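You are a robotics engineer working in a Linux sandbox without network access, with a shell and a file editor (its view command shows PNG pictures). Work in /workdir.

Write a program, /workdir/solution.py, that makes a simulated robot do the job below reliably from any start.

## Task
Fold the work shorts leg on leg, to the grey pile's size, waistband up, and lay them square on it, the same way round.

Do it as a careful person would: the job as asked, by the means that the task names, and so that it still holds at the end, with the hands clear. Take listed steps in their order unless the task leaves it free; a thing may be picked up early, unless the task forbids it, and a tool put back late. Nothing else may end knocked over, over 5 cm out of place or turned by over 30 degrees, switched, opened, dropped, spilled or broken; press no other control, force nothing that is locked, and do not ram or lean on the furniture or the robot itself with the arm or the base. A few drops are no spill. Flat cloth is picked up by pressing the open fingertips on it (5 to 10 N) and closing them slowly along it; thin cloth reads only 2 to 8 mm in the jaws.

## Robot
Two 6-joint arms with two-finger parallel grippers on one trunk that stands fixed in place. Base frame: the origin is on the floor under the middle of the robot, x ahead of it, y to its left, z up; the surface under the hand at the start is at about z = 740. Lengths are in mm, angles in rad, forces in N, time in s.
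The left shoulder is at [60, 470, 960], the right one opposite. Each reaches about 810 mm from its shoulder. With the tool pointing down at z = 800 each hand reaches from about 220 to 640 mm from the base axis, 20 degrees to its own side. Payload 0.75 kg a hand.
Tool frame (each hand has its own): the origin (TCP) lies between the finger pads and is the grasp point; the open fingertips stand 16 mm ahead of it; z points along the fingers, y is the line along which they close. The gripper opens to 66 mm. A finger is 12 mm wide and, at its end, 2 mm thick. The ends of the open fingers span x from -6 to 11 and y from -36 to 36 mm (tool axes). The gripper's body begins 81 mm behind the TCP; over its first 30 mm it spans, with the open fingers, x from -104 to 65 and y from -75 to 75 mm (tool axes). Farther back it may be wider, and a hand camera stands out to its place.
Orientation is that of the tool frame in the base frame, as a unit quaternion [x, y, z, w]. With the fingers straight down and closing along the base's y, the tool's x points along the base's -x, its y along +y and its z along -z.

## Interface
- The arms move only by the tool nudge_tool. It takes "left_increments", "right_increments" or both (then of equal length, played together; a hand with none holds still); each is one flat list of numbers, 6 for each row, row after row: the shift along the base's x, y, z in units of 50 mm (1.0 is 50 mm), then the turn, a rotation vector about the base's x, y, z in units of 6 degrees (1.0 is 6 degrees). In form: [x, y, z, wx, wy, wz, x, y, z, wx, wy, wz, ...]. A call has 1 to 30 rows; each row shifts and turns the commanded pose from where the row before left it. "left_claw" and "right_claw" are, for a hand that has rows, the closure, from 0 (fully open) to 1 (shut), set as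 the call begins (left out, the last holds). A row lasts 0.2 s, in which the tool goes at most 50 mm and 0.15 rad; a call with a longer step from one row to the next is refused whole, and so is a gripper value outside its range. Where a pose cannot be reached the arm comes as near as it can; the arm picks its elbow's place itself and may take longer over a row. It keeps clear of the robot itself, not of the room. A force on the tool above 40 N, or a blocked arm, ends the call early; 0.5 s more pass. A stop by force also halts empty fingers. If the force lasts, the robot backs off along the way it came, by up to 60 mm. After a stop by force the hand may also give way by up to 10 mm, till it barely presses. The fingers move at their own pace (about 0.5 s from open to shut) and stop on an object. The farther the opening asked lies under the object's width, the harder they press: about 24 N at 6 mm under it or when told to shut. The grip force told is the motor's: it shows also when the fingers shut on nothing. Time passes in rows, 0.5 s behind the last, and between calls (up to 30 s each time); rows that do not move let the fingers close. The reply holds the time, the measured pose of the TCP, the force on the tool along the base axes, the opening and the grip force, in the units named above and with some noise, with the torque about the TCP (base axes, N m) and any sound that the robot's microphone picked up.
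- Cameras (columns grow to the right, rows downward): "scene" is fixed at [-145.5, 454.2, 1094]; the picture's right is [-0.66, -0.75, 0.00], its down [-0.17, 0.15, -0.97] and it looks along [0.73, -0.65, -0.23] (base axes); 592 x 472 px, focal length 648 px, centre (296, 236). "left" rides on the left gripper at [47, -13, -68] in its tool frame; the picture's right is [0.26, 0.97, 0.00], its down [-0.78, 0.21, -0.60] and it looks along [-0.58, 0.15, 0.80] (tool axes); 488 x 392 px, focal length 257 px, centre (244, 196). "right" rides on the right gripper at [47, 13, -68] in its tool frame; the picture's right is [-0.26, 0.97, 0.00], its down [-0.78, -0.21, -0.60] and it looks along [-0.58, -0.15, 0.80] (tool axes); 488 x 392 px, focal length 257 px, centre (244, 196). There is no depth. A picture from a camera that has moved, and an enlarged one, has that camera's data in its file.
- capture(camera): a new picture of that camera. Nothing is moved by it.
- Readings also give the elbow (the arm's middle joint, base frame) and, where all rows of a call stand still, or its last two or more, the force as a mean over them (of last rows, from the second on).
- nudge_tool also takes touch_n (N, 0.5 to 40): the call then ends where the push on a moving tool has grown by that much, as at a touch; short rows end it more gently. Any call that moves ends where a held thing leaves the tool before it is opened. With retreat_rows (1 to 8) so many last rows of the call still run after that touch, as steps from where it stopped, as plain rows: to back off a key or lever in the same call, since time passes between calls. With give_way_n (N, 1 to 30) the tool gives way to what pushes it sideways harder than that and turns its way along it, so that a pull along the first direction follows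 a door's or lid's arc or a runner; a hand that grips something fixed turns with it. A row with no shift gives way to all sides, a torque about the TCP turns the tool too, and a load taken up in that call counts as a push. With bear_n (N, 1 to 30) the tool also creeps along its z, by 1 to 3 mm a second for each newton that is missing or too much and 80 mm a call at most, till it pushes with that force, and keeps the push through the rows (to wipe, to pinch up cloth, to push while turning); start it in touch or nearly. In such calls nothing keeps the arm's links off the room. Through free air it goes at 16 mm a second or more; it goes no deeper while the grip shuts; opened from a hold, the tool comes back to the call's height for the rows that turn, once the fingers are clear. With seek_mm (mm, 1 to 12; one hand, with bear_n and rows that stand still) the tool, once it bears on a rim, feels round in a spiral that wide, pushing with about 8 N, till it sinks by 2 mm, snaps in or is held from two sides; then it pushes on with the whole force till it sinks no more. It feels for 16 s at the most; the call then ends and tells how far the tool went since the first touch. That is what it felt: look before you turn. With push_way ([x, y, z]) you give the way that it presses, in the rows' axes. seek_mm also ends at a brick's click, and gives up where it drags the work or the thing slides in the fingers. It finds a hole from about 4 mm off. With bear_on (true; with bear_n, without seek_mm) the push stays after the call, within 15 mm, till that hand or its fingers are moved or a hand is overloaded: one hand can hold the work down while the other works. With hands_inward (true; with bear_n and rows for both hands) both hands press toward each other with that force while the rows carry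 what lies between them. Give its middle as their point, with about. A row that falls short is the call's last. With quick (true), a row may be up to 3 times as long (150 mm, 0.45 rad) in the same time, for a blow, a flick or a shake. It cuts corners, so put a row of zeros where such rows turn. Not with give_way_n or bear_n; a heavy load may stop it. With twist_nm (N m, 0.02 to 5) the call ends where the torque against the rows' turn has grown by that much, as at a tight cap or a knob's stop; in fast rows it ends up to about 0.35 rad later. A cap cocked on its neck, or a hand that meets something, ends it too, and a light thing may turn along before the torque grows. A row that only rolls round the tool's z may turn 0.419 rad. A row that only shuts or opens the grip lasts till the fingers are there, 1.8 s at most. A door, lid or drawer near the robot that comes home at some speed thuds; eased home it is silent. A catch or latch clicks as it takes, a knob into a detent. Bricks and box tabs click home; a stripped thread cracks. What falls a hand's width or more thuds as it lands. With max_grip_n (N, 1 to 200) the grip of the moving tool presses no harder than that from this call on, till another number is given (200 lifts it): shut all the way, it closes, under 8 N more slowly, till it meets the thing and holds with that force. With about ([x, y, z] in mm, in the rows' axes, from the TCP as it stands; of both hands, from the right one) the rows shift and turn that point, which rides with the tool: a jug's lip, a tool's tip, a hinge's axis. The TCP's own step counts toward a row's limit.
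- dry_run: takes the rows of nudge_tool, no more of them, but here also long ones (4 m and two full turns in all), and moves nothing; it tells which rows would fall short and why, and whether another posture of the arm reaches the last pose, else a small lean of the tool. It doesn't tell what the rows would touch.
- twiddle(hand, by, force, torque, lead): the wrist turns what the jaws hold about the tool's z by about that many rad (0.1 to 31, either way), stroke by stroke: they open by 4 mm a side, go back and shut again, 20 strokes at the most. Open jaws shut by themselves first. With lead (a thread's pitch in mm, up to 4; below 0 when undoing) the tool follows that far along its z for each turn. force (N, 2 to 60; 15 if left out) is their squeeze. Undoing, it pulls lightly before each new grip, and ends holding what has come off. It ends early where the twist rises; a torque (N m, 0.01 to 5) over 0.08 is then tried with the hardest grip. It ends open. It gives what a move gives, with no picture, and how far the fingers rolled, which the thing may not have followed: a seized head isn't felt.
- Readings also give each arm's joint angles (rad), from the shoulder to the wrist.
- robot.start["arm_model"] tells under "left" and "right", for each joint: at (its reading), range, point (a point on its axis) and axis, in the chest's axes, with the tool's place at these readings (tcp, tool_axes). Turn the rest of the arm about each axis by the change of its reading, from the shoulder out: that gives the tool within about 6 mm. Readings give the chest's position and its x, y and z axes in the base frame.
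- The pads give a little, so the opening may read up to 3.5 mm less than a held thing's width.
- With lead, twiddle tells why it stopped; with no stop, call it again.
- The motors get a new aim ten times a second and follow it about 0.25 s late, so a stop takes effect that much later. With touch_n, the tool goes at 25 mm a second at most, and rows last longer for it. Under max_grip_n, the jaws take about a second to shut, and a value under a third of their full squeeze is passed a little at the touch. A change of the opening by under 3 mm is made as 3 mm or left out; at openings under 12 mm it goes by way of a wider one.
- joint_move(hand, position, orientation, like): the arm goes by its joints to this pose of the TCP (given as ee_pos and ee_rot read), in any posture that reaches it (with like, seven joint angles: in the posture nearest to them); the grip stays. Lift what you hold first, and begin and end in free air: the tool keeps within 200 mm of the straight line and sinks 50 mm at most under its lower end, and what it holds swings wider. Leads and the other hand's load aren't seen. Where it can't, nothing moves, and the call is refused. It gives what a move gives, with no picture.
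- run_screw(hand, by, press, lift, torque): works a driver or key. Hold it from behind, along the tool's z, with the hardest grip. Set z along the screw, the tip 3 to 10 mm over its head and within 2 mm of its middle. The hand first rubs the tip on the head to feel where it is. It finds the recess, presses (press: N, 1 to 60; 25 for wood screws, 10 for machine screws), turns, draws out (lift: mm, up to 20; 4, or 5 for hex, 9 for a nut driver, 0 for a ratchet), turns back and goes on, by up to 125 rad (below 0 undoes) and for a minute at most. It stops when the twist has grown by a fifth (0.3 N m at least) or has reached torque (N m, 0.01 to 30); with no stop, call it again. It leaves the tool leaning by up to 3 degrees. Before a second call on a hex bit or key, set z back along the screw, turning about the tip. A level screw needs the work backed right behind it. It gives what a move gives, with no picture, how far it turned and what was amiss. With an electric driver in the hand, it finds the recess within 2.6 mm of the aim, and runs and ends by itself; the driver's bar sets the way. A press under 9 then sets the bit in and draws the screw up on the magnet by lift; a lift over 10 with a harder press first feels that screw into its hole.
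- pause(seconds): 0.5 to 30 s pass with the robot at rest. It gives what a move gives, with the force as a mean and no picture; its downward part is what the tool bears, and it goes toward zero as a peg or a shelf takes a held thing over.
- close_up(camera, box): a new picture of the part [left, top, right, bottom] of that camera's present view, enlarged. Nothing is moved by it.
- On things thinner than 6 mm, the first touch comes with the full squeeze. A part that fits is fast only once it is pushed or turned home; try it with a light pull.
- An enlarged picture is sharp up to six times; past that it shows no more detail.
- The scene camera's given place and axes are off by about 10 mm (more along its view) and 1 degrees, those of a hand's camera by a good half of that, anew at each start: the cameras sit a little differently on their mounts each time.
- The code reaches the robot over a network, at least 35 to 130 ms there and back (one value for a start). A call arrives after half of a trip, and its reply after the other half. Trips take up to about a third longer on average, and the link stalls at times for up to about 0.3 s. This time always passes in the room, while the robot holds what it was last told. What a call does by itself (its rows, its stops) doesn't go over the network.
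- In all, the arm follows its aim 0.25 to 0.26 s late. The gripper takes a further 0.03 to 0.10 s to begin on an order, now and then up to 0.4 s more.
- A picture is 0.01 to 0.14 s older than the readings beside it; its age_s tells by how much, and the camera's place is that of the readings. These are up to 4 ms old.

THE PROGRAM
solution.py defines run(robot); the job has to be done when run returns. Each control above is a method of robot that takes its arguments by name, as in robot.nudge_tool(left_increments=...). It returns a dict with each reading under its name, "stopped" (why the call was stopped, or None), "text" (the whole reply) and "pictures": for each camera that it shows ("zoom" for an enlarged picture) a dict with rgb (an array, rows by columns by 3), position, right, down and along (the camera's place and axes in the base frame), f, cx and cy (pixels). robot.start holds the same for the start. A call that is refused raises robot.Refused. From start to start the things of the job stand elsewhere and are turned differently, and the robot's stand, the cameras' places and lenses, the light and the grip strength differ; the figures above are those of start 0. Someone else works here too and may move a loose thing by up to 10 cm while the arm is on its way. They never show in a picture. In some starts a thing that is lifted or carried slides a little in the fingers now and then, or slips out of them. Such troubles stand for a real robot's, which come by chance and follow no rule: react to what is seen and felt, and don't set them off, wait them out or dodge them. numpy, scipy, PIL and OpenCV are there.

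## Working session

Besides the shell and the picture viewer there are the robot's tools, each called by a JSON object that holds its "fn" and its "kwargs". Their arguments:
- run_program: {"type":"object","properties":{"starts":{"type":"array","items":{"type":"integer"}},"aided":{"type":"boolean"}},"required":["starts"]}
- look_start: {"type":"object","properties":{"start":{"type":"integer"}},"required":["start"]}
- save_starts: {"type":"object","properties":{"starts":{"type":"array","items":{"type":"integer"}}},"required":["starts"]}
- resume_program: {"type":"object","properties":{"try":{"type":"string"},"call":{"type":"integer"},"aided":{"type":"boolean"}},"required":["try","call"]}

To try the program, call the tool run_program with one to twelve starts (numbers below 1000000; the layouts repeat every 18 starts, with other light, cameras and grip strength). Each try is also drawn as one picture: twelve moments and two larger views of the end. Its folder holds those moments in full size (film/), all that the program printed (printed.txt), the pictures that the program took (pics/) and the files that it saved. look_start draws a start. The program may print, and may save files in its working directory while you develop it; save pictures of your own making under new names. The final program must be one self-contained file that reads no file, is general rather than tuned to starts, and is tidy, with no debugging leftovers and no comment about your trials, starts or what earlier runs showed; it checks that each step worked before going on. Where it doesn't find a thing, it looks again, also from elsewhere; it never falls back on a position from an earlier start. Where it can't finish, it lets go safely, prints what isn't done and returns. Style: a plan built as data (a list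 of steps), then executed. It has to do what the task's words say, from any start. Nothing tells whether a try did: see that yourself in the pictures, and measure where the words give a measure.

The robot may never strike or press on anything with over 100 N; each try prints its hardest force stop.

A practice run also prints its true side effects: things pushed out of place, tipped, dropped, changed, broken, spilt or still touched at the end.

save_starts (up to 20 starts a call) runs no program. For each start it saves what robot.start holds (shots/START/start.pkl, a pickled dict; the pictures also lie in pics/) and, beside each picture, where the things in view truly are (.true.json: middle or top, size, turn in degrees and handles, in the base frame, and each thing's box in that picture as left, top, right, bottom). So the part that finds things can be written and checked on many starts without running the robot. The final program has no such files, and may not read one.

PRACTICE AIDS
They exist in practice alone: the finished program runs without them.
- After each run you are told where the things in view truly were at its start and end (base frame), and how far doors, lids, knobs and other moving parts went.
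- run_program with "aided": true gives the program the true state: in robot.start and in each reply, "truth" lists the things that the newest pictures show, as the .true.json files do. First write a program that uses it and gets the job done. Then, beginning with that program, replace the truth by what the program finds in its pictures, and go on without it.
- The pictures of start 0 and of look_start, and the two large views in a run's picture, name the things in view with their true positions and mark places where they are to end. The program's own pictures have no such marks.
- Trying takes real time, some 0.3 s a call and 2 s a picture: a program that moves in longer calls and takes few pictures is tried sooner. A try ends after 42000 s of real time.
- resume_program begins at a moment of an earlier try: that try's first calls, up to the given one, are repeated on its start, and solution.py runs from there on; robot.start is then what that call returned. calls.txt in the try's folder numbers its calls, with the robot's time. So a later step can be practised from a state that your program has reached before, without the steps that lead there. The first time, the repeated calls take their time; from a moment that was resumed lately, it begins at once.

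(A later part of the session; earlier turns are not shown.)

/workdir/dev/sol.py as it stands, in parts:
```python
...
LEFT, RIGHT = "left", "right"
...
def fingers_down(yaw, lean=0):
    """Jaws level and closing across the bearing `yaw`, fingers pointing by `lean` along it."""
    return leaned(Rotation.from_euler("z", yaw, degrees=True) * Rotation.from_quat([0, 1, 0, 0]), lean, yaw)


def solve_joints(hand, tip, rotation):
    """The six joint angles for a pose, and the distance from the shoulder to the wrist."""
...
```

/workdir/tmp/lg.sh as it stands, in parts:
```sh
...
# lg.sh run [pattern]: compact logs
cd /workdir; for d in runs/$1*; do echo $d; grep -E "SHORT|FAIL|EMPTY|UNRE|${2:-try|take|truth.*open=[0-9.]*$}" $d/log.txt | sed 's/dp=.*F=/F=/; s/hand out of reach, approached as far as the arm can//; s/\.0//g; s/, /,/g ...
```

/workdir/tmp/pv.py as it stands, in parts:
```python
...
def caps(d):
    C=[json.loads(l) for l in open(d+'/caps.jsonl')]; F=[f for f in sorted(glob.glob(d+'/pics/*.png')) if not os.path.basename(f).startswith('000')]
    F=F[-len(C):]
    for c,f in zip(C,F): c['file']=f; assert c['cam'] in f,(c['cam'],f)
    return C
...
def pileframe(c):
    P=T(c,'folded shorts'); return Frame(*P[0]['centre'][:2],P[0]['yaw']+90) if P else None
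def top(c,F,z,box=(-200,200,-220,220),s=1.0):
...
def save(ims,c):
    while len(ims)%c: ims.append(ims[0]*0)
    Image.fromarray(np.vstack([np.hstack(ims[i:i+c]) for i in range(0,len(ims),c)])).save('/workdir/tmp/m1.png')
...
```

{"fn": "run_program", "kwargs": {"starts": [109,110,111,112,114,116,118,120,121,122,123,125], "aided": true}}

```text
start 109: the program ran to its end; ended at 288 s after 191 calls; force stops 0; side effects: none; picture: runs/046_start109/film.png
truly, at the start (base frame, mm): work shorts middle [423.0, 0.0, 743.0], its own corners (two of the hem, then the upper outer ends) [[185.0, -317.0, 746.0], [185.0, 317.0, 746.0], [665.0, 198.0, 747.0], [664.0, -195.0, 750.0]], the middle of its top edge [665.0, 0.0, 743.0], 100% lying open; scrap tray middle [280.0, -420.0, 756.0], turned -90.0 degrees; folded shorts middle [393.0, 475.0, 764.0], turned -87.0 degrees
truly, at the end (base frame, mm): work shorts middle [380.0, 490.0, 782.0], its own corners (two of the hem, then the upper outer ends) [[508.0, 345.0, 780.0], [524.0, 383.0, 785.0], [526.0, 496.0, 773.0], [532.0, 479.0, 793.0]], the middle of its top edge [465.0, 661.0, 794.0], 31% lying open; folded shorts middle [397.0, 481.0, 764.0], turned -68.0 degrees; scrap tray middle [280.0, -420.0, 756.0], turned -90.0 degrees; folded shorts middle [392.0, 477.0, 748.0], turned -69.0 degrees; worn gear middle [305.0, -560.0, 782.0], turned -90.0 degrees; ratchet cover middle [305.0, -573.0, 780.0], turned -90.0 degrees; worn pawl middle [305.0, -592.0, 778.0], turned -90.0 degrees; new gear middle [500.0, -530.0, 765.0], turned -70.0 degrees

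start 110: the program ran to its end; ended at 303 s after 194 calls; force stops 0; side effects: none; picture: runs/046_start110/film.png
truly, at the start (base frame, mm): work shorts middle [423.0, 0.0, 743.0], its own corners (two of the hem, then the upper outer ends) [[185.0, -317.0, 746.0], [185.0, 317.0, 746.0], [665.0, 198.0, 747.0], [664.0, -195.0, 750.0]], the middle of its top edge [665.0, 0.0, 743.0], 100% lying open; scrap tray middle [280.0, -420.0, 756.0], turned -90.0 degrees; new gear middle [500.0, -530.0, 765.0], turned -70.0 degrees
truly, at the end (base frame, mm): work shorts middle [421.0, 495.0, 782.0], its own corners (two of the hem, then the upper outer ends) [[536.0, 333.0, 774.0], [559.0, 352.0, 783.0], [569.0, 488.0, 773.0], [569.0, 489.0, 794.0]], the middle of its top edge [508.0, 668.0, 784.0], 31% lying open; scrap tray middle [280.0, -420.0, 756.0], turned -90.0 degrees; folded shorts middle [442.0, 478.0, 764.0], turned -75.0 degrees; folded shorts middle [437.0, 475.0, 748.0], turned -76.0 degrees; worn gear middle [305.0, -560.0, 782.0], turned -90.0 degrees; ratchet cover middle [305.0, -573.0, 780.0], turned -90.0 degrees; worn pawl middle [305.0, -592.0, 778.0], turned -90.0 degrees; new gear middle [500.0, -530.0, 765.0], turned -70.0 degrees; new pawl middle [469.0, -619.0, 761.0], turned -55.0 degrees

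start 111: the program ran to its end; ended at 304 s after 186 calls; force stops 0; side effects: none; picture: runs/046_start111/film.png
truly, at the start (base frame, mm): work shorts middle [423.0, 50.0, 743.0], its own corners (two of the hem, then the upper outer ends) [[185.0, -267.0, 746.0], [185.0, 367.0, 746.0], [665.0, 248.0, 747.0], [664.0, -145.0, 750.0]], the middle of its top edge [665.0, 50.0, 743.0], 100% lying open; scrap tray middle [280.0, -370.0, 756.0], turned -90.0 degrees; folded shorts middle [353.0, 539.0, 764.0], turned -94.0 degrees; folded shorts middle [348.0, 545.0, 748.0], turned -97.0 degrees
truly, at the end (base frame, mm): work shorts middle [361.0, 553.0, 782.0], its own corners (two of the hem, then the upper outer ends) [[443.0, 378.0, 767.0], [485.0, 427.0, 784.0], [514.0, 527.0, 775.0], [511.0, 519.0, 791.0]], the middle of its top edge [475.0, 712.0, 791.0], 31% lying open; folded shorts middle [377.0, 537.0, 764.0], turned -80.0 degrees; worn gear middle [305.0, -510.0, 782.0], turned -90.0 degrees; ratchet cover middle [305.0, -523.0, 780.0], turned -90.0 degrees; scrap tray middle [280.0, -370.0, 756.0], turned -90.0 degrees; worn pawl middle [305.0, -542.0, 778.0], turned -90.0 degrees; new gear middle [500.0, -480.0, 765.0], turned -70.0 degrees; new pawl middle [469.0, -569.0, 761.0], turned -55.0 degrees; leaflet middle [709.0, -570.0, 873.0], turned -90.0 degrees

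start 112: the program ran to its end; ended at 303 s after 199 calls; force stops 0; side effects: none; picture: runs/046_start112/film.png
truly, at the start (base frame, mm): work shorts middle [473.0, 50.0, 743.0], its own corners (two of the hem, then the upper outer ends) [[235.0, -267.0, 746.0], [235.0, 367.0, 746.0], [715.0, 248.0, 747.0], [714.0, -145.0, 750.0]], the middle of its top edge [715.0, 50.0, 743.0], 100% lying open; scrap tray middle [330.0, -370.0, 756.0], turned -90.0 degrees; folded shorts middle [501.0, 531.0, 764.0], turned -90.0 degrees; folded shorts middle [495.0, 536.0, 748.0], turned -92.0 degrees
truly, at the end (base frame, mm): work shorts middle [489.0, 546.0, 783.0], its own corners (two of the hem, then the upper outer ends) [[604.0, 393.0, 770.0], [620.0, 428.0, 787.0], [621.0, 545.0, 773.0], [631.0, 504.0, 782.0]], the middle of its top edge [598.0, 694.0, 793.0], 30% lying open; worn gear middle [355.0, -510.0, 782.0], turned -90.0 degrees; ratchet cover middle [355.0, -523.0, 780.0], turned -90.0 degrees; scrap tray middle [330.0, -370.0, 756.0], turned -90.0 degrees; worn pawl middle [355.0, -542.0, 778.0], turned -90.0 degrees; folded shorts middle [502.0, 535.0, 764.0], turned -76.0 degrees; folded shorts middle [497.0, 532.0, 748.0], turned -77.0 degrees; new gear middle [550.0, -480.0, 765.0], turned -70.0 degrees; new pawl middle [519.0, -569.0, 761.0], turned -55.0 degrees

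start 114: the program ran to its end; ended at 311 s after 207 calls; force stops 1, the hardest at 40 N; side effects: shorts pile was pushed out of place; picture: runs/046_start114/film.png
truly, at the start (base frame, mm): work shorts middle [423.0, 100.0, 743.0], its own corners (two of the hem, then the upper outer ends) [[185.0, -217.0, 746.0], [185.0, 417.0, 746.0], [665.0, 298.0, 747.0], [664.0, -95.0, 750.0]], the middle of its top edge [665.0, 100.0, 743.0], 100% lying open; folded shorts middle [335.0, 610.0, 764.0], turned -88.0 degrees; folded shorts middle [329.0, 616.0, 748.0], turned -91.0 degrees; scrap tray middle [280.0, -320.0, 756.0], turned -90.0 degrees
truly, at the end (base frame, mm): work shorts middle [365.0, 628.0, 783.0], its own corners (two of the hem, then the upper outer ends) [[426.0, 456.0, 773.0], [490.0, 489.0, 781.0], [502.0, 589.0, 773.0], [507.0, 581.0, 798.0]], the middle of its top edge [489.0, 775.0, 789.0], 30% lying open; ratchet cover middle [305.0, -473.0, 780.0], turned -90.0 degrees; worn gear middle [305.0, -460.0, 782.0], turned -90.0 degrees; worn pawl middle [305.0, -492.0, 778.0], turned -90.0 degrees; scrap tray middle [280.0, -320.0, 756.0], turned -90.0 degrees; folded shorts middle [382.0, 610.0, 764.0], turned -83.0 degrees; folded shorts middle [385.0, 609.0, 748.0], turned -83.0 degrees; new gear middle [500.0, -430.0, 765.0], turned -70.0 degrees; new pawl middle [469.0, -519.0, 761.0], turned -55.0 degrees; leaflet middle [714.0, -532.0, 873.0], turned -91.0 degrees
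FAIL put the pile back the pile is not back in its place

start 116: the program ran to its end; ended at 292 s after 189 calls; force stops 0; side effects: none; picture: runs/046_start116/film.png
truly, at the start (base frame, mm): work shorts middle [423.0, 0.0, 743.0], its own corners (two of the hem, then the upper outer ends) [[185.0, -317.0, 746.0], [185.0, 317.0, 746.0], [665.0, 198.0, 747.0], [664.0, -195.0, 750.0]], the middle of its top edge [665.0, 0.0, 743.0], 100% lying open; scrap tray middle [280.0, -420.0, 756.0], turned -90.0 degrees
truly, at the end (base frame, mm): work shorts middle [357.0, 502.0, 782.0], its own corners (two of the hem, then the upper outer ends) [[441.0, 324.0, 769.0], [475.0, 359.0, 772.0], [499.0, 477.0, 773.0], [500.0, 459.0, 799.0]], the middle of its top edge [476.0, 649.0, 801.0], 32% lying open; folded shorts middle [370.0, 490.0, 764.0], turned -82.0 degrees; scrap tray middle [280.0, -420.0, 756.0], turned -90.0 degrees; worn gear middle [305.0, -560.0, 782.0], turned -90.0 degrees; ratchet cover middle [305.0, -573.0, 780.0], turned -90.0 degrees; worn pawl middle [305.0, -592.0, 778.0], turned -90.0 degrees; new gear middle [500.0, -530.0, 765.0], turned -70.0 degrees

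start 118: the program ran to its end; ended at 296 s after 199 calls; force stops 0; side effects: none; picture: runs/046_start118/film.png
truly, at the start (base frame, mm): work shorts middle [423.0, 0.0, 743.0], its own corners (two of the hem, then the upper outer ends) [[185.0, -317.0, 746.0], [185.0, 317.0, 746.0], [665.0, 198.0, 747.0], [664.0, -195.0, 750.0]], the middle of its top edge [665.0, 0.0, 743.0], 100% lying open; folded shorts middle [370.0, 495.0, 764.0], turned -94.0 degrees; scrap tray middle [280.0, -420.0, 756.0], turned -90.0 degrees; folded shorts middle [364.0, 501.0, 748.0], turned -97.0 degrees
truly, at the end (base frame, mm): work shorts middle [361.0, 510.0, 782.0], its own corners (two of the hem, then the upper outer ends) [[476.0, 356.0, 773.0], [487.0, 377.0, 790.0], [511.0, 488.0, 773.0], [505.0, 482.0, 798.0]], the middle of its top edge [468.0, 671.0, 790.0], 30% lying open; folded shorts middle [384.0, 489.0, 764.0], turned -78.0 degrees; scrap tray middle [280.0, -420.0, 756.0], turned -90.0 degrees; worn gear middle [305.0, -560.0, 782.0], turned -90.0 degrees; ratchet cover middle [305.0, -573.0, 780.0], turned -90.0 degrees; worn pawl middle [305.0, -592.0, 778.0], turned -90.0 degrees; new gear middle [500.0, -530.0, 765.0], turned -70.0 degrees; new pawl middle [469.0, -619.0, 761.0], turned -55.0 degrees

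start 120: the program ran to its end; ended at 315 s after 198 calls; force stops 2, the hardest at 54 N; side effects: none; picture: runs/046_start120/film.png
truly, at the start (base frame, mm): work shorts middle [423.0, -50.0, 743.0], its own corners (two of the hem, then the upper outer ends) [[185.0, -367.0, 746.0], [185.0, 267.0, 746.0], [665.0, 148.0, 747.0], [664.0, -245.0, 750.0]], the middle of its top edge [665.0, -50.0, 743.0], 100% lying open; folded shorts middle [374.0, 437.0, 764.0], turned -93.0 degrees; scrap tray middle [280.0, -470.0, 756.0], turned -90.0 degrees; folded shorts middle [368.0, 443.0, 748.0], turned -96.0 degrees
truly, at the end (base frame, mm): work shorts middle [357.0, 462.0, 783.0], its own corners (two of the hem, then the upper outer ends) [[465.0, 298.0, 778.0], [502.0, 345.0, 781.0], [502.0, 438.0, 776.0], [506.0, 452.0, 793.0]], the middle of its top edge [451.0, 619.0, 774.0], 31% lying open; folded shorts middle [381.0, 444.0, 764.0], turned -76.0 degrees; folded shorts middle [378.0, 443.0, 748.0], turned -75.0 degrees; scrap tray middle [280.0, -470.0, 756.0], turned -90.0 degrees; worn gear middle [305.0, -610.0, 782.0], turned -90.0 degrees; ratchet cover middle [305.0, -623.0, 780.0], turned -90.0 degrees; worn pawl middle [305.0, -642.0, 778.0], turned -90.0 degrees; new gear middle [500.0, -580.0, 765.0], turned -70.0 degrees; new pawl middle [469.0, -669.0, 761.0], turned -55.0 degrees

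start 121: the program ran to its end; ended at 304 s after 193 calls; force stops 2, the hardest at 53 N; side effects: none; picture: runs/046_start121/film.png
truly, at the start (base frame, mm): work shorts middle [423.0, 0.0, 743.0], its own corners (two of the hem, then the upper outer ends) [[185.0, -317.0, 746.0], [185.0, 317.0, 746.0], [665.0, 198.0, 747.0], [664.0, -195.0, 750.0]], the middle of its top edge [665.0, 0.0, 743.0], 100% lying open; folded shorts middle [335.0, 491.0, 764.0], turned -88.0 degrees; folded shorts middle [329.0, 496.0, 748.0], turned -91.0 degrees
truly, at the end (base frame, mm): work shorts middle [344.0, 498.0, 784.0], its own corners (two of the hem, then the upper outer ends) [[417.0, 328.0, 772.0], [479.0, 367.0, 772.0], [492.0, 477.0, 773.0], [494.0, 475.0, 801.0]], the middle of its top edge [448.0, 663.0, 788.0], 30% lying open; folded shorts middle [363.0, 487.0, 764.0], turned -79.0 degrees; folded shorts middle [363.0, 486.0, 748.0], turned -79.0 degrees; scrap tray middle [280.0, -420.0, 756.0], turned -90.0 degrees; worn gear middle [305.0, -560.0, 782.0], turned -90.0 degrees; ratchet cover middle [305.0, -573.0, 780.0], turned -90.0 degrees; worn pawl middle [305.0, -592.0, 778.0], turned -90.0 degrees; new gear middle [500.0, -530.0, 765.0], turned -70.0 degrees

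start 122: the program ran to its end; ended at 299 s after 192 calls; force stops 0; side effects: none; picture: runs/046_start122/film.png
truly, at the start (base frame, mm): work shorts middle [473.0, -50.0, 743.0], its own corners (two of the hem, then the upper outer ends) [[235.0, -367.0, 746.0], [235.0, 267.0, 746.0], [715.0, 148.0, 747.0], [714.0, -245.0, 750.0]], the middle of its top edge [715.0, -50.0, 743.0], 100% lying open; scrap tray middle [330.0, -470.0, 756.0], turned -90.0 degrees; folded shorts middle [398.0, 431.0, 764.0], turned -86.0 degrees; folded shorts middle [392.0, 436.0, 748.0], turned -88.0 degrees
truly, at the end (base frame, mm): work shorts middle [395.0, 456.0, 786.0], its own corners (two of the hem, then the upper outer ends) [[499.0, 299.0, 773.0], [524.0, 313.0, 774.0], [526.0, 414.0, 774.0], [542.0, 424.0, 792.0]], the middle of its top edge [507.0, 606.0, 774.0], 30% lying open; folded shorts middle [412.0, 440.0, 764.0], turned -78.0 degrees; folded shorts middle [405.0, 436.0, 748.0], turned -79.0 degrees; scrap tray middle [330.0, -470.0, 756.0], turned -90.0 degrees; worn gear middle [355.0, -610.0, 782.0], turned -90.0 degrees; ratchet cover middle [355.0, -623.0, 780.0], turned -90.0 degrees; worn pawl middle [355.0, -642.0, 778.0], turned -90.0 degrees; new gear middle [550.0, -580.0, 765.0], turned -70.0 degrees

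start 123: the program ran to its end; ended at 289 s after 189 calls; force stops 0; side effects: none; picture: runs/046_start123/film.png
truly, at the start (base frame, mm): work shorts middle [423.0, 0.0, 743.0], its own corners (two of the hem, then the upper outer ends) [[185.0, -317.0, 746.0], [185.0, 317.0, 746.0], [665.0, 198.0, 747.0], [664.0, -195.0, 750.0]], the middle of its top edge [665.0, 0.0, 743.0], 100% lying open
truly, at the end (base frame, mm): work shorts middle [411.0, 509.0, 782.0], its own corners (two of the hem, then the upper outer ends) [[562.0, 390.0, 771.0], [568.0, 411.0, 787.0], [556.0, 513.0, 773.0], [560.0, 513.0, 793.0]], the middle of its top edge [479.0, 690.0, 784.0], 30% lying open; folded shorts middle [438.0, 500.0, 764.0], turned -65.0 degrees; scrap tray middle [280.0, -420.0, 756.0], turned -90.0 degrees; folded shorts middle [437.0, 497.0, 748.0], turned -67.0 degrees; worn gear middle [305.0, -560.0, 782.0], turned -90.0 degrees; ratchet cover middle [305.0, -573.0, 780.0], turned -90.0 degrees; worn pawl middle [305.0, -592.0, 778.0], turned -90.0 degrees; new gear middle [500.0, -530.0, 765.0], turned -70.0 degrees

start 125: the program ran to its end; ended at 324 s after 209 calls; force stops 0; side effects: none; picture: runs/046_start125/film.png
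truly, at the start (base frame, mm): work shorts middle [473.0, 50.0, 743.0], its own corners (two of the hem, then the upper outer ends) [[235.0, -267.0, 746.0], [235.0, 367.0, 746.0], [715.0, 248.0, 747.0], [714.0, -145.0, 750.0]], the middle of its top edge [715.0, 50.0, 743.0], 100% lying open; scrap tray middle [330.0, -370.0, 756.0], turned -90.0 degrees
truly, at the end (base frame, mm): work shorts middle [421.0, 549.0, 782.0], its own corners (two of the hem, then the upper outer ends) [[514.0, 396.0, 769.0], [525.0, 385.0, 779.0], [567.0, 512.0, 770.0], [559.0, 509.0, 805.0]], the middle of its top edge [546.0, 701.0, 788.0], 30% lying open; worn gear middle [355.0, -510.0, 782.0], turned -90.0 degrees; ratchet cover middle [355.0, -523.0, 780.0], turned -90.0 degrees; scrap tray middle [330.0, -370.0, 756.0], turned -90.0 degrees; worn pawl middle [355.0, -542.0, 778.0], turned -90.0 degrees; folded shorts middle [430.0, 525.0, 764.0], turned -88.0 degrees; folded shorts middle [423.0, 524.0, 748.0], turned -89.0 degrees; new gear middle [550.0, -480.0, 765.0], turned -70.0 degrees; new pawl middle [519.0, -569.0, 761.0], turned -55.0 degrees
```

```bash
cd /workdir; cp dev/sol.py dev/sol_046.py; python3 tmp/x4.py runs/046_*; grep -E "stopped|SHORT|UNPINCH|FAIL|lowered False" runs/046_*/log.txt | cut -c1-260; grep -h -E "SEAT" runs/046_*/log.txt; grep -E "EDGE \(1, 1, \(15|PICKED" runs/046_*/log.txt | cut -c15-90 | paste - - - - - | sed 's/log.txt://g; s/ \+/ /g; s/EDGE (1, 1, (15, 115), 215)//g' | cut -c1-200
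python3 - <<'P'
import sys; sys.path.insert(0,'tmp')
from pv import *
ims=[]
for d in sorted(glob.glob('runs/046_*')):
    R=[c for c in caps(d) if c['cam']=='left' and c['step'] in('inspect_stack','return_pile') and pileframe(c)]
    ims+=[top(c,pileframe(c),788,(-185,185,-200,200),1.0) for c in (R[-1],)]
save(ims,4)
P
```

```text
run           | flat(rel. left grip,ridge): neck hem | hang neck hem | final neck hem | pile fr: Ltip Rtip neck waistout hemT hemU | ridge ang, pile est err | w | ext x- x+ y- y+
046_start109 | [251.  27.] [-195. -259.] |   -1    7 |   -5  -29 | [-95. 122.] [-99. -72.] [130. 139.] [124. -45.] [  52. -169.] | -1.4 191 ['6.9', '6.6'] | -137.0 129.0 -169.0 145.0
046_start110 | [254.  46.] [-208. -258.] |   11    4 |   10  -20 | [-93. 114.] [-96. -70.] [114. 166.] [126. -23.] [  56. -166.] | -0.9 182 ['7.0', '6.9'] | -127.0 126.0 -166.0 166.0
046_start111 | [259.  39.] [-213. -257.] |    5    1 |    9  -20 | [-91. 110.] [-93. -82.] [126. 155.] [131. -36.] [  43. -170.] | -0.7 189 ['7.6', '6.8'] | -130.0 134.0 -170.0 155.0
046_start112 | [249.  33.] [-225. -257.] |    1    2 |  -23  -26 | [-90. 119.] [-88. -76.] [132. 132.] [119. -39.] [  67. -162.] | 0.6 197 ['6.3', '7.3'] | -133.0 130.0 -162.0 157.0
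046_start114 | [242.  34.] [-232. -248.] |    0   11 |  -27  -48 | [-96. 130.] [-85. -80.] [127. 149.] [120. -41.] [  24. -160.] | 2.9 191 ['6.3', '6.3'] | -128.0 127.0 -160.0 151.0
046_start116 | [249.  42.] [-219. -242.] |   -6   -9 |  -14  -47 | [-89. 117.] [-94. -82.] [128. 140.] [124. -42.] [  46. -175.] | -1.4 192 ['5.9', '6.5'] | -140.0 130.0 -175.0 151.0
046_start118 | [256.  40.] [-215. -248.] |   13   13 |    8  -13 | [-94. 112.] [-94. -65.] [120. 161.] [121. -30.] [  64. -148.] | 0.1 182 ['6.5', '5.7'] | -140.0 124.0 -148.0 161.0
046_start120 | [252.  36.] [-205. -263.] |   23   12 |    1  -16 | [-95. 116.] [-96. -71.] [112. 152.] [120. -30.] [  51. -164.] | -0.3 183 ['6.8', '6.8'] | -143.0 123.0 -164.0 156.0
046_start121 | [245.  53.] [-213. -246.] |    1    6 |  -26  -50 | [-87. 121.] [-80. -81.] [118. 155.] [126. -37.] [  23. -172.] | 2.0 181 ['6.1', '5.8'] | -136.0 126.0 -172.0 155.0
046_start122 | [257.  50.] [-210. -248.] |   13    5 |  -17  -20 | [-88. 114.] [-93. -82.] [128. 142.] [115. -47.] [  57. -157.] | -1.5 197 ['6.1', '5.7'] | -115.0 131.0 -157.0 165.0
046_start123 | [254.  33.] [-221. -259.] |    2    6 |   -2  -16 | [-99. 124.] [-99. -82.] [119. 154.] [114. -39.] [  65. -152.] | -0.2 195 ['6.8', '6.8'] | -142.0 119.0 -152.0 154.0
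046_start125 | [254.  44.] [-223. -236.] |   19   25 |  -11  -33 | [-89. 130.] [-82. -79.] [124. 170.] [132. -21.] [  78. -134.] | 1.9 184 ['6.1', '5.8'] | -132.0 135.0 -152.0 170.0
n0x n0y h0x h0y | hang n h | fin n h | Lx Ly | neck xy | waist xy | hem xy | ang
[ 251.8   39.7 -215.  -251.8    6.7    7.1   -8.1  -28.1  -92.1  119.2  123.1  151.2  122.7  -35.8   52.2 -160.7    0.1]
[ 4.8  7.3  9.5  7.8  8.5  7.9 13.  12.8  3.5  6.3  6.3 11.1  5.3  7.8 15.9 11.2  1.4]
runs/046_start109/log.txt:#157 t=235 n left_claw=0.7 l [301.  262.5 787.1] F=[-0. -1.  1.] w=19.7 g=0.5 r [310.   67.8 791.7] F=[0. 2. 0.] w=19.5 g=0.2  SHORT right hand out of reach, approached as far as the arm can: row 1 (row 1: the arm can't take that pose
runs/046_start112/log.txt:#146 t=219 n bear_n=18 l [507.3 -17.3 744. ] F=[-6.  7. 18.] w=66.0 g=0.0 r [ 604.9 -178.8  749.5] F=[-4. -2. 17.] w=66.0 g=0.7 roll=0.1 M=0.03 roll=0.4 M=0.54  SHORT right hand out of reach, approached as far as the arm can: row 2 (r
runs/046_start112/log.txt:#166 t=249 n left_claw=0.7 l [362.9 319.5 787.5] F=[0. 0. 2.] w=19.5 g=0.1 r [317.6 129.8 793.2] F=[-1. -3.  0.] w=19.8 g=0.0  SHORT right hand out of reach, approached as far as the arm can: row 1 (row 1: the arm is stretched; short 
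runs/046_start114/log.txt:#130 t=189 n bear_n=2 l [347.9 394.7 742.7] F=[ 1.  0. -1.] w=66.1 g=0.0 roll=-0.2 M=0.06 stopped in row 11 (left hand): the force on the tool passed its limit at 40 N (the readings are from after the stop); the commanded pose is now 
runs/046_start114/log.txt:FAIL the pile is not back in its place
runs/046_start116/log.txt:#82 t=120 n left_claw=0.6 l [519.9 289.5 761.5] F=[-0.  0. -1.] w=26.2 g=0.0 r [241.2 -23.2 751.6] F=[-0. -2.  1.] w=26.6 g=0.1  SHORT left hand out of reach, approached as far as the arm can: row 1 (row 1: the arm can't take that pos
runs/046_start118/log.txt:#65 t=88 n left_claw=1,bear_n=16,max_grip_n=19 l [533.8 -21.9 748.6] F=[-4.  2. 17.] w=6.1 g=17.4 roll=0.2 M=-0.01  SHORT left hand out of reach, approached as far as the arm can: row 2 (row 2: joint 2 at its end (1 is at the shoulder
runs/046_start118/log.txt:#147 t=218 n left_claw=1,bear_n=18,max_grip_n=19 l [513.6 -95.2 750.8] F=[ 1. -0. 19.] w=11.8 g=14.4 r [ 593.7 -240.5  748.2] F=[ 2. -1. 19.] w=9.9 g=16.3 roll=0.2 M=-0.02 roll=-0.6 M=0.03  SHORT left hand out of reach, approached as 
runs/046_start118/log.txt:#167 t=248 n left_claw=0.7 l [277.2 232.3 791.2] F=[ 0. -1.  0.] w=19.8 g=0.2 r [302.3  56.1 796.6] F=[-1.  0.  1.] w=19.8 g=0.2  SHORT right hand out of reach, approached as far as the arm can: row 1 (row 1: the arm can't take that p
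runs/046_start120/log.txt:#121 t=194 n bear_n=2 l [349.8 364.8 743.4] F=[1. 1. 0.] w=65.8 g=0.1 roll=0.2 M=0.06 stopped in row 15 (left hand): the force on the tool passed its limit at 47 N (the readings are from after the stop); the commanded pose is now the 
runs/046_start120/log.txt:#122 t=196 n bear_n=2 l [351.1 356.6 743.2] F=[ 2. -3.  0.] w=65.8 g=0.3 roll=0.0 M=0.01 stopped in row 4 (left hand): the force on the tool passed its limit at 54 N (the readings are from after the stop); the commanded pose is now th
runs/046_start121/log.txt:#123 t=191 n bear_n=2 l [333.  473.5 745.3] F=[-2.  0.  1.] w=65.9 g=0.0 roll=1.2 M=0.08 stopped in row 6 (left hand): the force on the tool passed its limit at 50 N (the readings are from after the stop); the commanded pose is now th
runs/046_start121/log.txt:#124 t=192 n bear_n=2 l [342.2 441.9 744.9] F=[-0. -1. -1.] w=65.9 g=0.5 roll=1.5 M=0.07 stopped in row 6 (left hand): the force on the tool passed its limit at 53 N (the readings are from after the stop); the commanded pose is now th
runs/046_start122/log.txt:#80 t=119 n left_claw=0.6 l [522.2 268.1 756.3] F=[-0.  1. -1.] w=26.6 g=0.2 r [253.9 -39.5 754.3] F=[ 1.  2. -1.] w=26.6 g=0.2  SHORT left hand out of reach, approached as far as the arm can: row 1 (row 1: the arm can't take that pos
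runs/046_start125/log.txt:   UNPINCH
runs/046_start125/log.txt:#100 t=146 n  l [516.1 350.1 784.1] F=[ 3. -1. -4.] w=26.9 g=0.1 r [235.6   8.1 748.9] F=[ 0. -1.  1.] w=26.5 g=0.0  SHORT right hand out of reach, approached as far as the arm can: row 3 (row 3: the arm would meet the robot's body; s
   SEAT (-9,10,0.3) extent [[-131.0, -165.0], [134.0, 146.0]] overhang 4.0
   SEAT (-4,-0,-2.4) extent [[-136.0, -159.0], [130.0, 157.0]] overhang -1.0
   SEAT (-5,2,-0.9) extent [[-140.0, -162.0], [133.0, 154.0]] overhang 1.0
   SEAT (-13,6,0.4) extent [[-280.0, -201.0], [132.0, 220.0]] overhang 135.0
   SEAT (-7,4,0.8) extent [[-134.0, -155.0], [128.0, 149.0]] overhang -5.0
   SEAT (-7,3,1.7) extent [[-137.0, -155.0], [135.0, 150.0]] overhang -3.0
   SEAT (-4,-6,-0.2) extent [[-139.0, -141.0], [126.0, 160.0]] overhang 1.0
   SEAT (-1,-0,0.6) extent [[-233.0, -161.0], [125.0, 154.0]] overhang 81.0
   SEAT (-5,6,-0.3) extent [[-138.0, -163.0], [132.0, 153.0]] overhang 2.0
   SEAT (-12,4,2.0) extent [[-217.0, -157.0], [131.0, 185.0]] overhang 76.0
   SEAT (-1,1,-0.3) extent [[-140.0, -145.0], [121.0, 148.0]] overhang 0.0
   SEAT (-11,-1,-4.0) extent [[-216.0, -204.0], [138.0, 163.0]] overhang 75.0
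109/  228.79549639806714	109/ PICKED [3.4]	109/  217.7654144284611	109/ PICKED [4.8]	109/ PICKED [7.0, 6.7]
110/  228.14917587357633	110/ PICKED [6.3]	110/  217.19474573428457	110/ PICKED [4.8]	110/ PICKED [7.2, 7.0]
111/  230.80136069987537	111/ PICKED [3.6]	111/  216.15364933781268	111/ PICKED [5.6]	111/ PICKED [7.7, 7.0]
112/  228.76911201175125	112/ PICKED [3.6]	112/  217.38775932584858	112/ PICKED [5.9]	112/ PICKED [6.6, 7.9]
114/  232.2059204524033	114/ PICKED [3.5]	114/  220.3355911459027	114/ PICKED [5.6]	114/ PICKED [6.6, 6.3]
116/  226.4631538384281	116/ PICKED [3.6]	116/  216.93921438450144	116/ PICKED [5.4]	116/ PICKED [6.0, 6.6]
118/  232.06052264142602	118/ PICKED [3.4]	118/  219.7140057242206	118/ PICKED [4.9]	118/ PICKED [6.5, 6.1]
120/  224.37719914388074	120/ PICKED [3.6]	120/  214.9303718439748	120/ PICKED [4.9]	120/ PICKED [7.0, 6.8]
121/  228.21802185257064	121/ PICKED [3.2]	121/  219.2494421884761	121/ PICKED [4.3]	121/ PICKED [6.1, 5.8]
122/  226.88950672133922	122/ PICKED [6.5]	122/  215.2397168114564	122/ PICKED [4.9]	122/ PICKED [6.1, 5.7]
123/  228.6960078710636	123/ PICKED [3.5]	123/  219.61698693818488	123/ PICKED [4.8]	123/ PICKED [7.0, 6.8]
125/  231.5085963390252	125/ PICKED [4.4]	125/  228.0268244698871	125/  230.27937836150136	125/ PICKED [3.7]
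125/  217.8178784099996	125/ PICKED [5.1]	125/ PICKED [6.1, 6.1]		
```

View /workdir/tmp/m1.png

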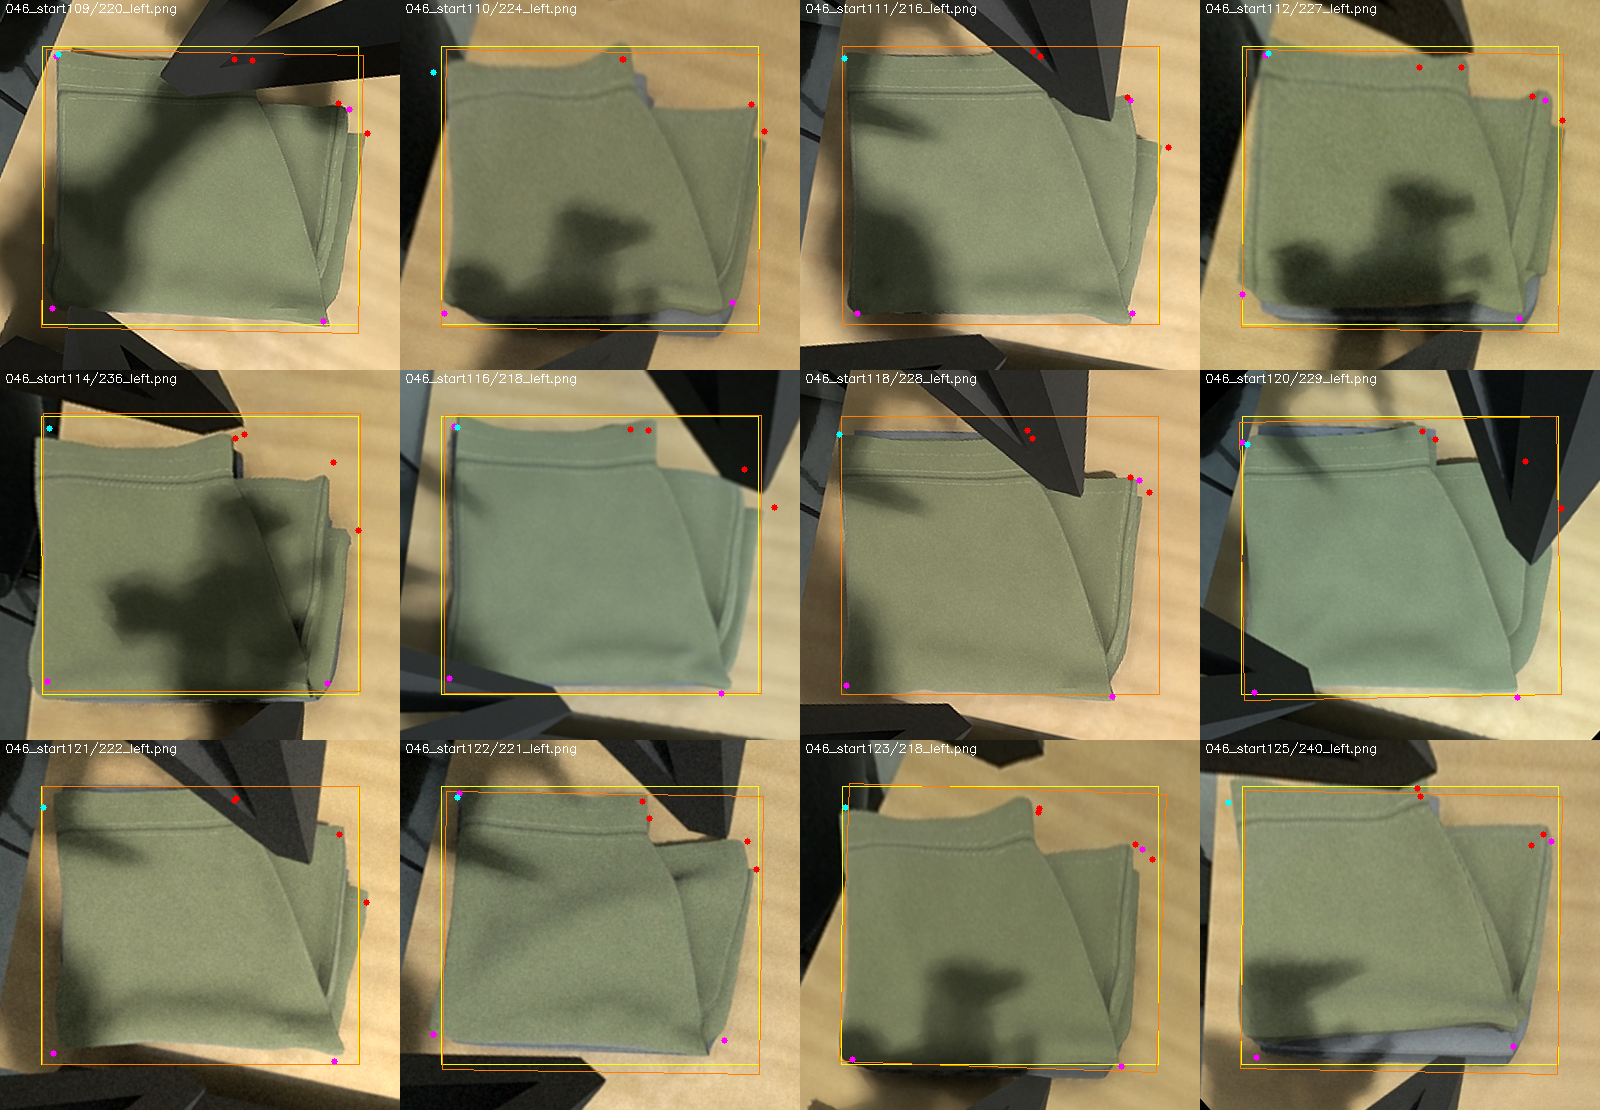

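```bash
cd /workdir; awk '/^STEP 12/,/^HOME/' runs/046_start114/log.txt | sed 's/TRUTH.*piles//' | cut -c1-200; for s in 120 121; do echo == $s; awk '/^STEP 8/,/^STEP 9/' runs/046_start$s/log.txt | sed 's/TRUTH.*piles//' | grep -E "bear|PUSH|LOC|\[\(" | cut -c1-200; done; grep -n -i "force on the tool" runs/046_start121/calls.txt | cut -c1-300; python3 - <<'E'
import sys; sys.path.insert(0,'/workdir/tmp')
from pv import *
np.set_printoptions(precision=2,suppress=True,linewidth=200)
for y in (650,550,470,440,400,360,300):
    print(y,[ (l,solve_joints(LEFT,np.array([340,y,744.]),fingers_down(-85,l))[0].round(2).tolist()) for l in (20,0)])
C=caps('runs/046_start122'); print([t for t in C[-2]['truth'] if 'shorts' in t['name']])
E
```

```text
STEP 12 return_pile after call 174
#175 t=259 j  l [388.  -29.9 837.6] F=[-3.  7. -2.] w=65.8 g=0.0 
#176 t=260 n left_claw=0.0 l [390.1 -30.4 789.1] F=[-3.  4.  1.] w=65.8 g=0.1 
#177 t=261 n  l [389.9 -32.1 749. ] F=[-4.  5.  2.] w=65.8 g=0.0 
#178 t=262 n  l [391.3 -35.3 751.9] F=[-4.  6.  0.] w=65.8 g=0.1 
   settled l want [390.6 -33.4 752. ] err [ 0.8 -1.9 -0.1] [-0.2 -0.4 -0. ]
   lowered True
#179 t=264 n bear_n=2 l [391.6 -35.3 739.5] F=[-3.  6.  8.] w=66.1 g=1.1 roll=-0.4 M=0.24 
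#180 t=270 n bear_n=2 l [381.7 212.8 742.4] F=[ 2. -5.  3.] w=65.8 g=0.4 roll=0.1 M=-0.17 
#181 t=271 n bear_n=2 l [382.4 214.9 742.3] F=[  2. -10.   4.] w=65.5 g=0.0 roll=-0.2 M=-0.02 
#182 t=272 n bear_n=2 l [383.5 220.2 742.2] F=[ 2. -9.  5.] w=65.8 g=0.3 roll=-0.2 M=0.21 
#183 t=274 n  l [387.1 225.  842.9] F=[-0.  0. -3.] w=65.8 g=0.0 
   PUSH (383,149,1.5) (363,383,6.7) [14. 11.  8.  4.  1.]
#184 t=276 j  l [ 355.6  383.  1037. ] F=[3. 0. 1.] w=65.8 g=0.1 
   fit green 534 (368,386,11.7) 0.71
   LOCATED green (368,386,11.7) guess (363,383,6.7)
    [(374.0, 380.0, 12.0), (377.0, 379.0, 12.0)]
#186 t=278 j  l [364.1 209.6 842.1] F=[-3.  3.  0.] w=65.8 g=0.0 
#187 t=279 n left_claw=0.0 l [374.6 202.8 789.9] F=[ 1. -1.  2.] w=65.8 g=0.1 
#188 t=280 n  l [370.5 206.5 751.3] F=[ 1. -1.  1.] w=65.8 g=0.1 
   settled l want [370.1 205.6 752. ] err [ 0.4  0.9 -0.7] [-0.  -0.6  0.4]
   lowered True
#189 t=282 n bear_n=2 l [370.  206.8 742.6] F=[ 1. -1.  3.] w=65.8 g=0.2 roll=-0.5 M=0.16 
#190 t=286 n bear_n=2 l [351.2 333.1 742.7] F=[ 2. -5.  4.] w=65.8 g=0.1 roll=0.2 M=-0.13 
#191 t=287 n bear_n=2 l [352.1 340.1 742.5] F=[ 3. -4.  3.] w=65.8 g=0.0 roll=0.0 M=-0.17 
#192 t=289 n  l [349.8 334.9 848. ] F=[-0.  0. -2.] w=65.8 g=0.0 
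   PUSH (360,389,6.5) (348,503,4.7) [-5. -5. -5. -6. -6.]
#193 t=291 j  l [ 339.7  500.6 1033. ] F=[ 0.  1. -2.] w=65.8 g=0.1 
   fit green 548 (369,502,7.5) 0.67
   LOCATED green (369,502,7.5) guess (348,503,4.7)
    [(374.0, 493.0, 8.0), (378.0, 493.0, 8.0)]
#195 t=293 j  l [363.6 322.4 846. ] F=[ 1. -1.  2.] w=65.8 g=0.0 
#196 t=294 n left_claw=0.0 l [365.2 322.8 787.5] F=[ 1. -1.  1.] w=65.8 g=0.1 
#197 t=295 n  l [364.4 322.3 752.4] F=[ 1. -1.  2.] w=65.8 g=0.0 
   settled l want [364.9 322.1 752. ] err [-0.5  0.2  0.4] [-0.1 -0.4  0. ]
   lowered True
#198 t=297 n bear_n=2 l [363.9 322.4 744.9] F=[-0. -1.  2.] w=65.8 g=0.0 roll=-0.4 M=0.09 
#199 t=302 n bear_n=2 l [360.7 444.3 742.8] F=[ 1. -7.  3.] w=65.5 g=0.1 roll=-0.2 M=-0.12 
#200 t=303 n bear_n=2 l [361.  459.5 743. ] F=[ 2. -4.  1.] w=65.8 g=0.0 roll=0.2 M=0.01 
#201 t=305 n  l [355.  456.9 849.1] F=[-1.  1. -2.] w=65.8 g=0.0 
   PUSH (362,505,2.3) (357,617,2.6) [-2. -1. -1.  0.  1.  2.  2.  3.  4.]
#202 t=307 j  l [ 279.3  461.2 1051.3] F=[ 2. -1.  2.] w=65.8 g=0.1 
   fit green 440 (380,615,9.4) 0.54
   LOCATED green (380,615,9.4) guess (357,617,2.6)
    [(382.0, 610.0, 7.0), (385.0, 609.0, 7.0)]
FAIL the pile is not back in its place
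#204 t=308 n left_claw=0 l [ 278.5  460.8 1050.2] F=[ 1. -1.  1.] w=65.8 g=0.0 r [ 328.7 -400.8  995.6] F=[ 0. -0. -1.] w=66.1 g=0.1 
#205 t=310 j  l [325.7 470.3 995.3] F=[-3.  0. -2.] w=65.8 g=0.1 
#206 t=311 j  r [ 328.7 -400.8  995.6] F=[ 0.  0. -0.] w=66.1 g=0.0 
    [(382.0, 610.0, 7.0), (385.0, 609.0, 7.0)]
   INPILE END corners [[-128, -127], [92, -133], [126, 151], [-126, 153]] own [[25, -158], [92, -133], [117, -35], [121, -44]] neck [126, 151] top 813.0
HOME (323,621,2.6) (372,618,10.2)
== 120
   LOCATED grey (376,441,-4.6) guess (374,438,-4.4)
    [(374.0, 437.0, -3.0), (368.0, 443.0, -6.0)]
#111 t=173 n bear_n=2 l [368.9 625.5 745.4] F=[0. 1. 1.] w=65.8 g=0.1 roll=0.1 M=-0.06 
#112 t=178 n bear_n=2 l [341.1 449.5 742.3] F=[3. 3. 3.] w=65.8 g=0.1 roll=-0.3 M=0.10 
   PUSH (376,441,-5.6) (374,287,3.2) [-25. -22. -20. -17. -14.]
   LOCATED grey (373,294,4.3) guess (374,287,3.2)
    [(373.0, 292.0, 6.0), (368.0, 292.0, 4.0)]
#120 t=191 n bear_n=2 l [349.  475.5 745.2] F=[0. 0. 1.] w=65.8 g=0.1 roll=0.2 M=-0.08 
#121 t=194 n bear_n=2 l [349.8 364.8 743.4] F=[1. 1. 0.] w=65.8 g=0.1 roll=0.2 M=0.06 stopped in row 15 (left hand): the force on the tool passed its limit at 47 N (the readings are from after the sto
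#122 t=196 n bear_n=2 l [351.1 356.6 743.2] F=[ 2. -3.  0.] w=65.8 g=0.3 roll=0.0 M=0.01 stopped in row 4 (left hand): the force on the tool passed its limit at 54 N (the readings are from after the s
#123 t=198 n bear_n=2 l [353.5 300.  749.8] F=[-2.  3.  3.] w=65.8 g=0.0 roll=0.0 M=-0.05 
#124 t=199 n bear_n=2 l [358.4 292.9 747.3] F=[-0.  2. -1.] w=65.8 g=0.0 roll=0.2 M=0.10 
   PUSH (373,294,3.3) (389,134,7.0) [-15. -13. -11. -10.  -8.  -6.  -4.  -2.  -0.]
   LOCATED grey (391,141,7.4) guess (389,134,7.0)
    [(392.0, 139.0, 8.0), (388.0, 140.0, 8.0)]
== 121
   LOCATED grey (346,490,0.7) guess (347,488,0.5)
    [(335.0, 491.0, 2.0), (329.0, 496.0, -1.0)]
#113 t=171 n bear_n=2 l [324.9 673.2 743.7] F=[ 1. -1.  2.] w=65.9 g=0.1 roll=0.1 M=-0.03 
#114 t=176 n bear_n=2 l [318.  470.5 744.3] F=[3. 2. 4.] w=65.9 g=0.0 roll=0.1 M=0.13 
   PUSH (346,490,-0.3) (362,311,8.5) [-27. -22. -17. -12.  -7.]
   LOCATED grey (359,316,10.8) guess (362,311,8.5)
    [(351.0, 317.0, 12.0), (348.0, 317.0, 10.0)]
#122 t=189 n bear_n=2 l [326.8 496.  745.7] F=[ 0. -1.  2.] w=65.9 g=0.1 roll=-0.2 M=-0.08 
#123 t=191 n bear_n=2 l [333.  473.5 745.3] F=[-2.  0.  1.] w=65.9 g=0.0 roll=1.2 M=0.08 stopped in row 6 (left hand): the force on the tool passed its limit at 50 N (the readings are from after the s
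#124 t=192 n bear_n=2 l [342.2 441.9 744.9] F=[-0. -1. -1.] w=65.9 g=0.5 roll=1.5 M=0.07 stopped in row 6 (left hand): the force on the tool passed its limit at 53 N (the readings are from after the s
#125 t=196 n bear_n=2 l [365.7 307.1 745.6] F=[-2.  2.  1.] w=65.9 g=0.1 roll=-0.4 M=0.07 
#126 t=198 n bear_n=2 l [369.4 293.9 744.6] F=[-2.  3.  2.] w=65.9 g=0.0 roll=-0.1 M=-0.06 
   PUSH (359,316,9.8) (389,134,7.0) [-4. -2.  1.  3.  5.  8. 10. 12. 14.]
   LOCATED grey (386,136,7.2) guess (389,134,7.0)
    [(379.0, 138.0, 8.0), (377.0, 138.0, 8.0)]
650 [(20, [0.75, 0.51, 2.01, -0.36, 0.87, 2.5]), (0, [0.57, 0.4, 2.18, -0.0, 0.57, 2.05])]
550 [(20, [0.51, 0.4, 2.25, -0.5, 0.7, 2.42]), (0, [0.28, 0.32, 2.34, 0.0, 0.48, 1.76])]
470 [(20, [0.26, 0.35, 2.37, -0.65, 0.59, 2.32]), (0, [0.0, 0.3, 2.38, 0.0, 0.46, 1.48])]
440 [(20, [0.16, 0.34, 2.39, -0.71, 0.55, 2.28]), (0, [-0.11, 0.3, 2.37, 0.0, 0.46, 1.38])]
400 [(20, [0.01, 0.34, 2.4, -0.78, 0.51, 2.21]), (0, [-0.24, 0.32, 2.35, 0.0, 0.48, 1.24])]
360 [(20, [-0.13, 0.34, 2.39, -0.83, 0.47, 2.11]), (0, [-0.37, 0.34, 2.3, 0.0, 0.5, 1.11])]
300 [(20, [-0.34, 0.36, 2.34, -0.86, 0.42, 1.93]), (0, [-0.55, 0.39, 2.2, 0.0, 0.56, 0.94])]
[{'name': 'work shorts', 'centre': [395.0, 456.0, 786.0], 'corners': [[325.0, 294.0, 776.0], [524.0, 313.0, 774.0], [511.0, 605.0, 782.0], [270.0, 580.0, 784.0]], 'top_z': 815.0, 'own_corners': [[499.0, 299.0, 773.0], [524.0, 313.0, 774.0], [526.0, 414.0, 774.0], [542.0, 424.0, 792.0]], 'lies_open': 0.3, 'neck': [507.0, 606.0, 774.0]}, {'name': 'folded shorts', 'centre': [412.0, 440.0, 764.0], 'size': [317.0, 278.0, 16.0], 'yaw': -78.0, 'tilt': 0, 'foot_top_z': [756.0, 772.0]}, {'name': 'folded shorts', 'centre': [405.0, 436.0, 748.0], 'size': [317.0, 278.0, 16.0], 'yaw': -79.0, 'tilt': 0, 'foot_top_z':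 [740.0, 756.0]}]
```

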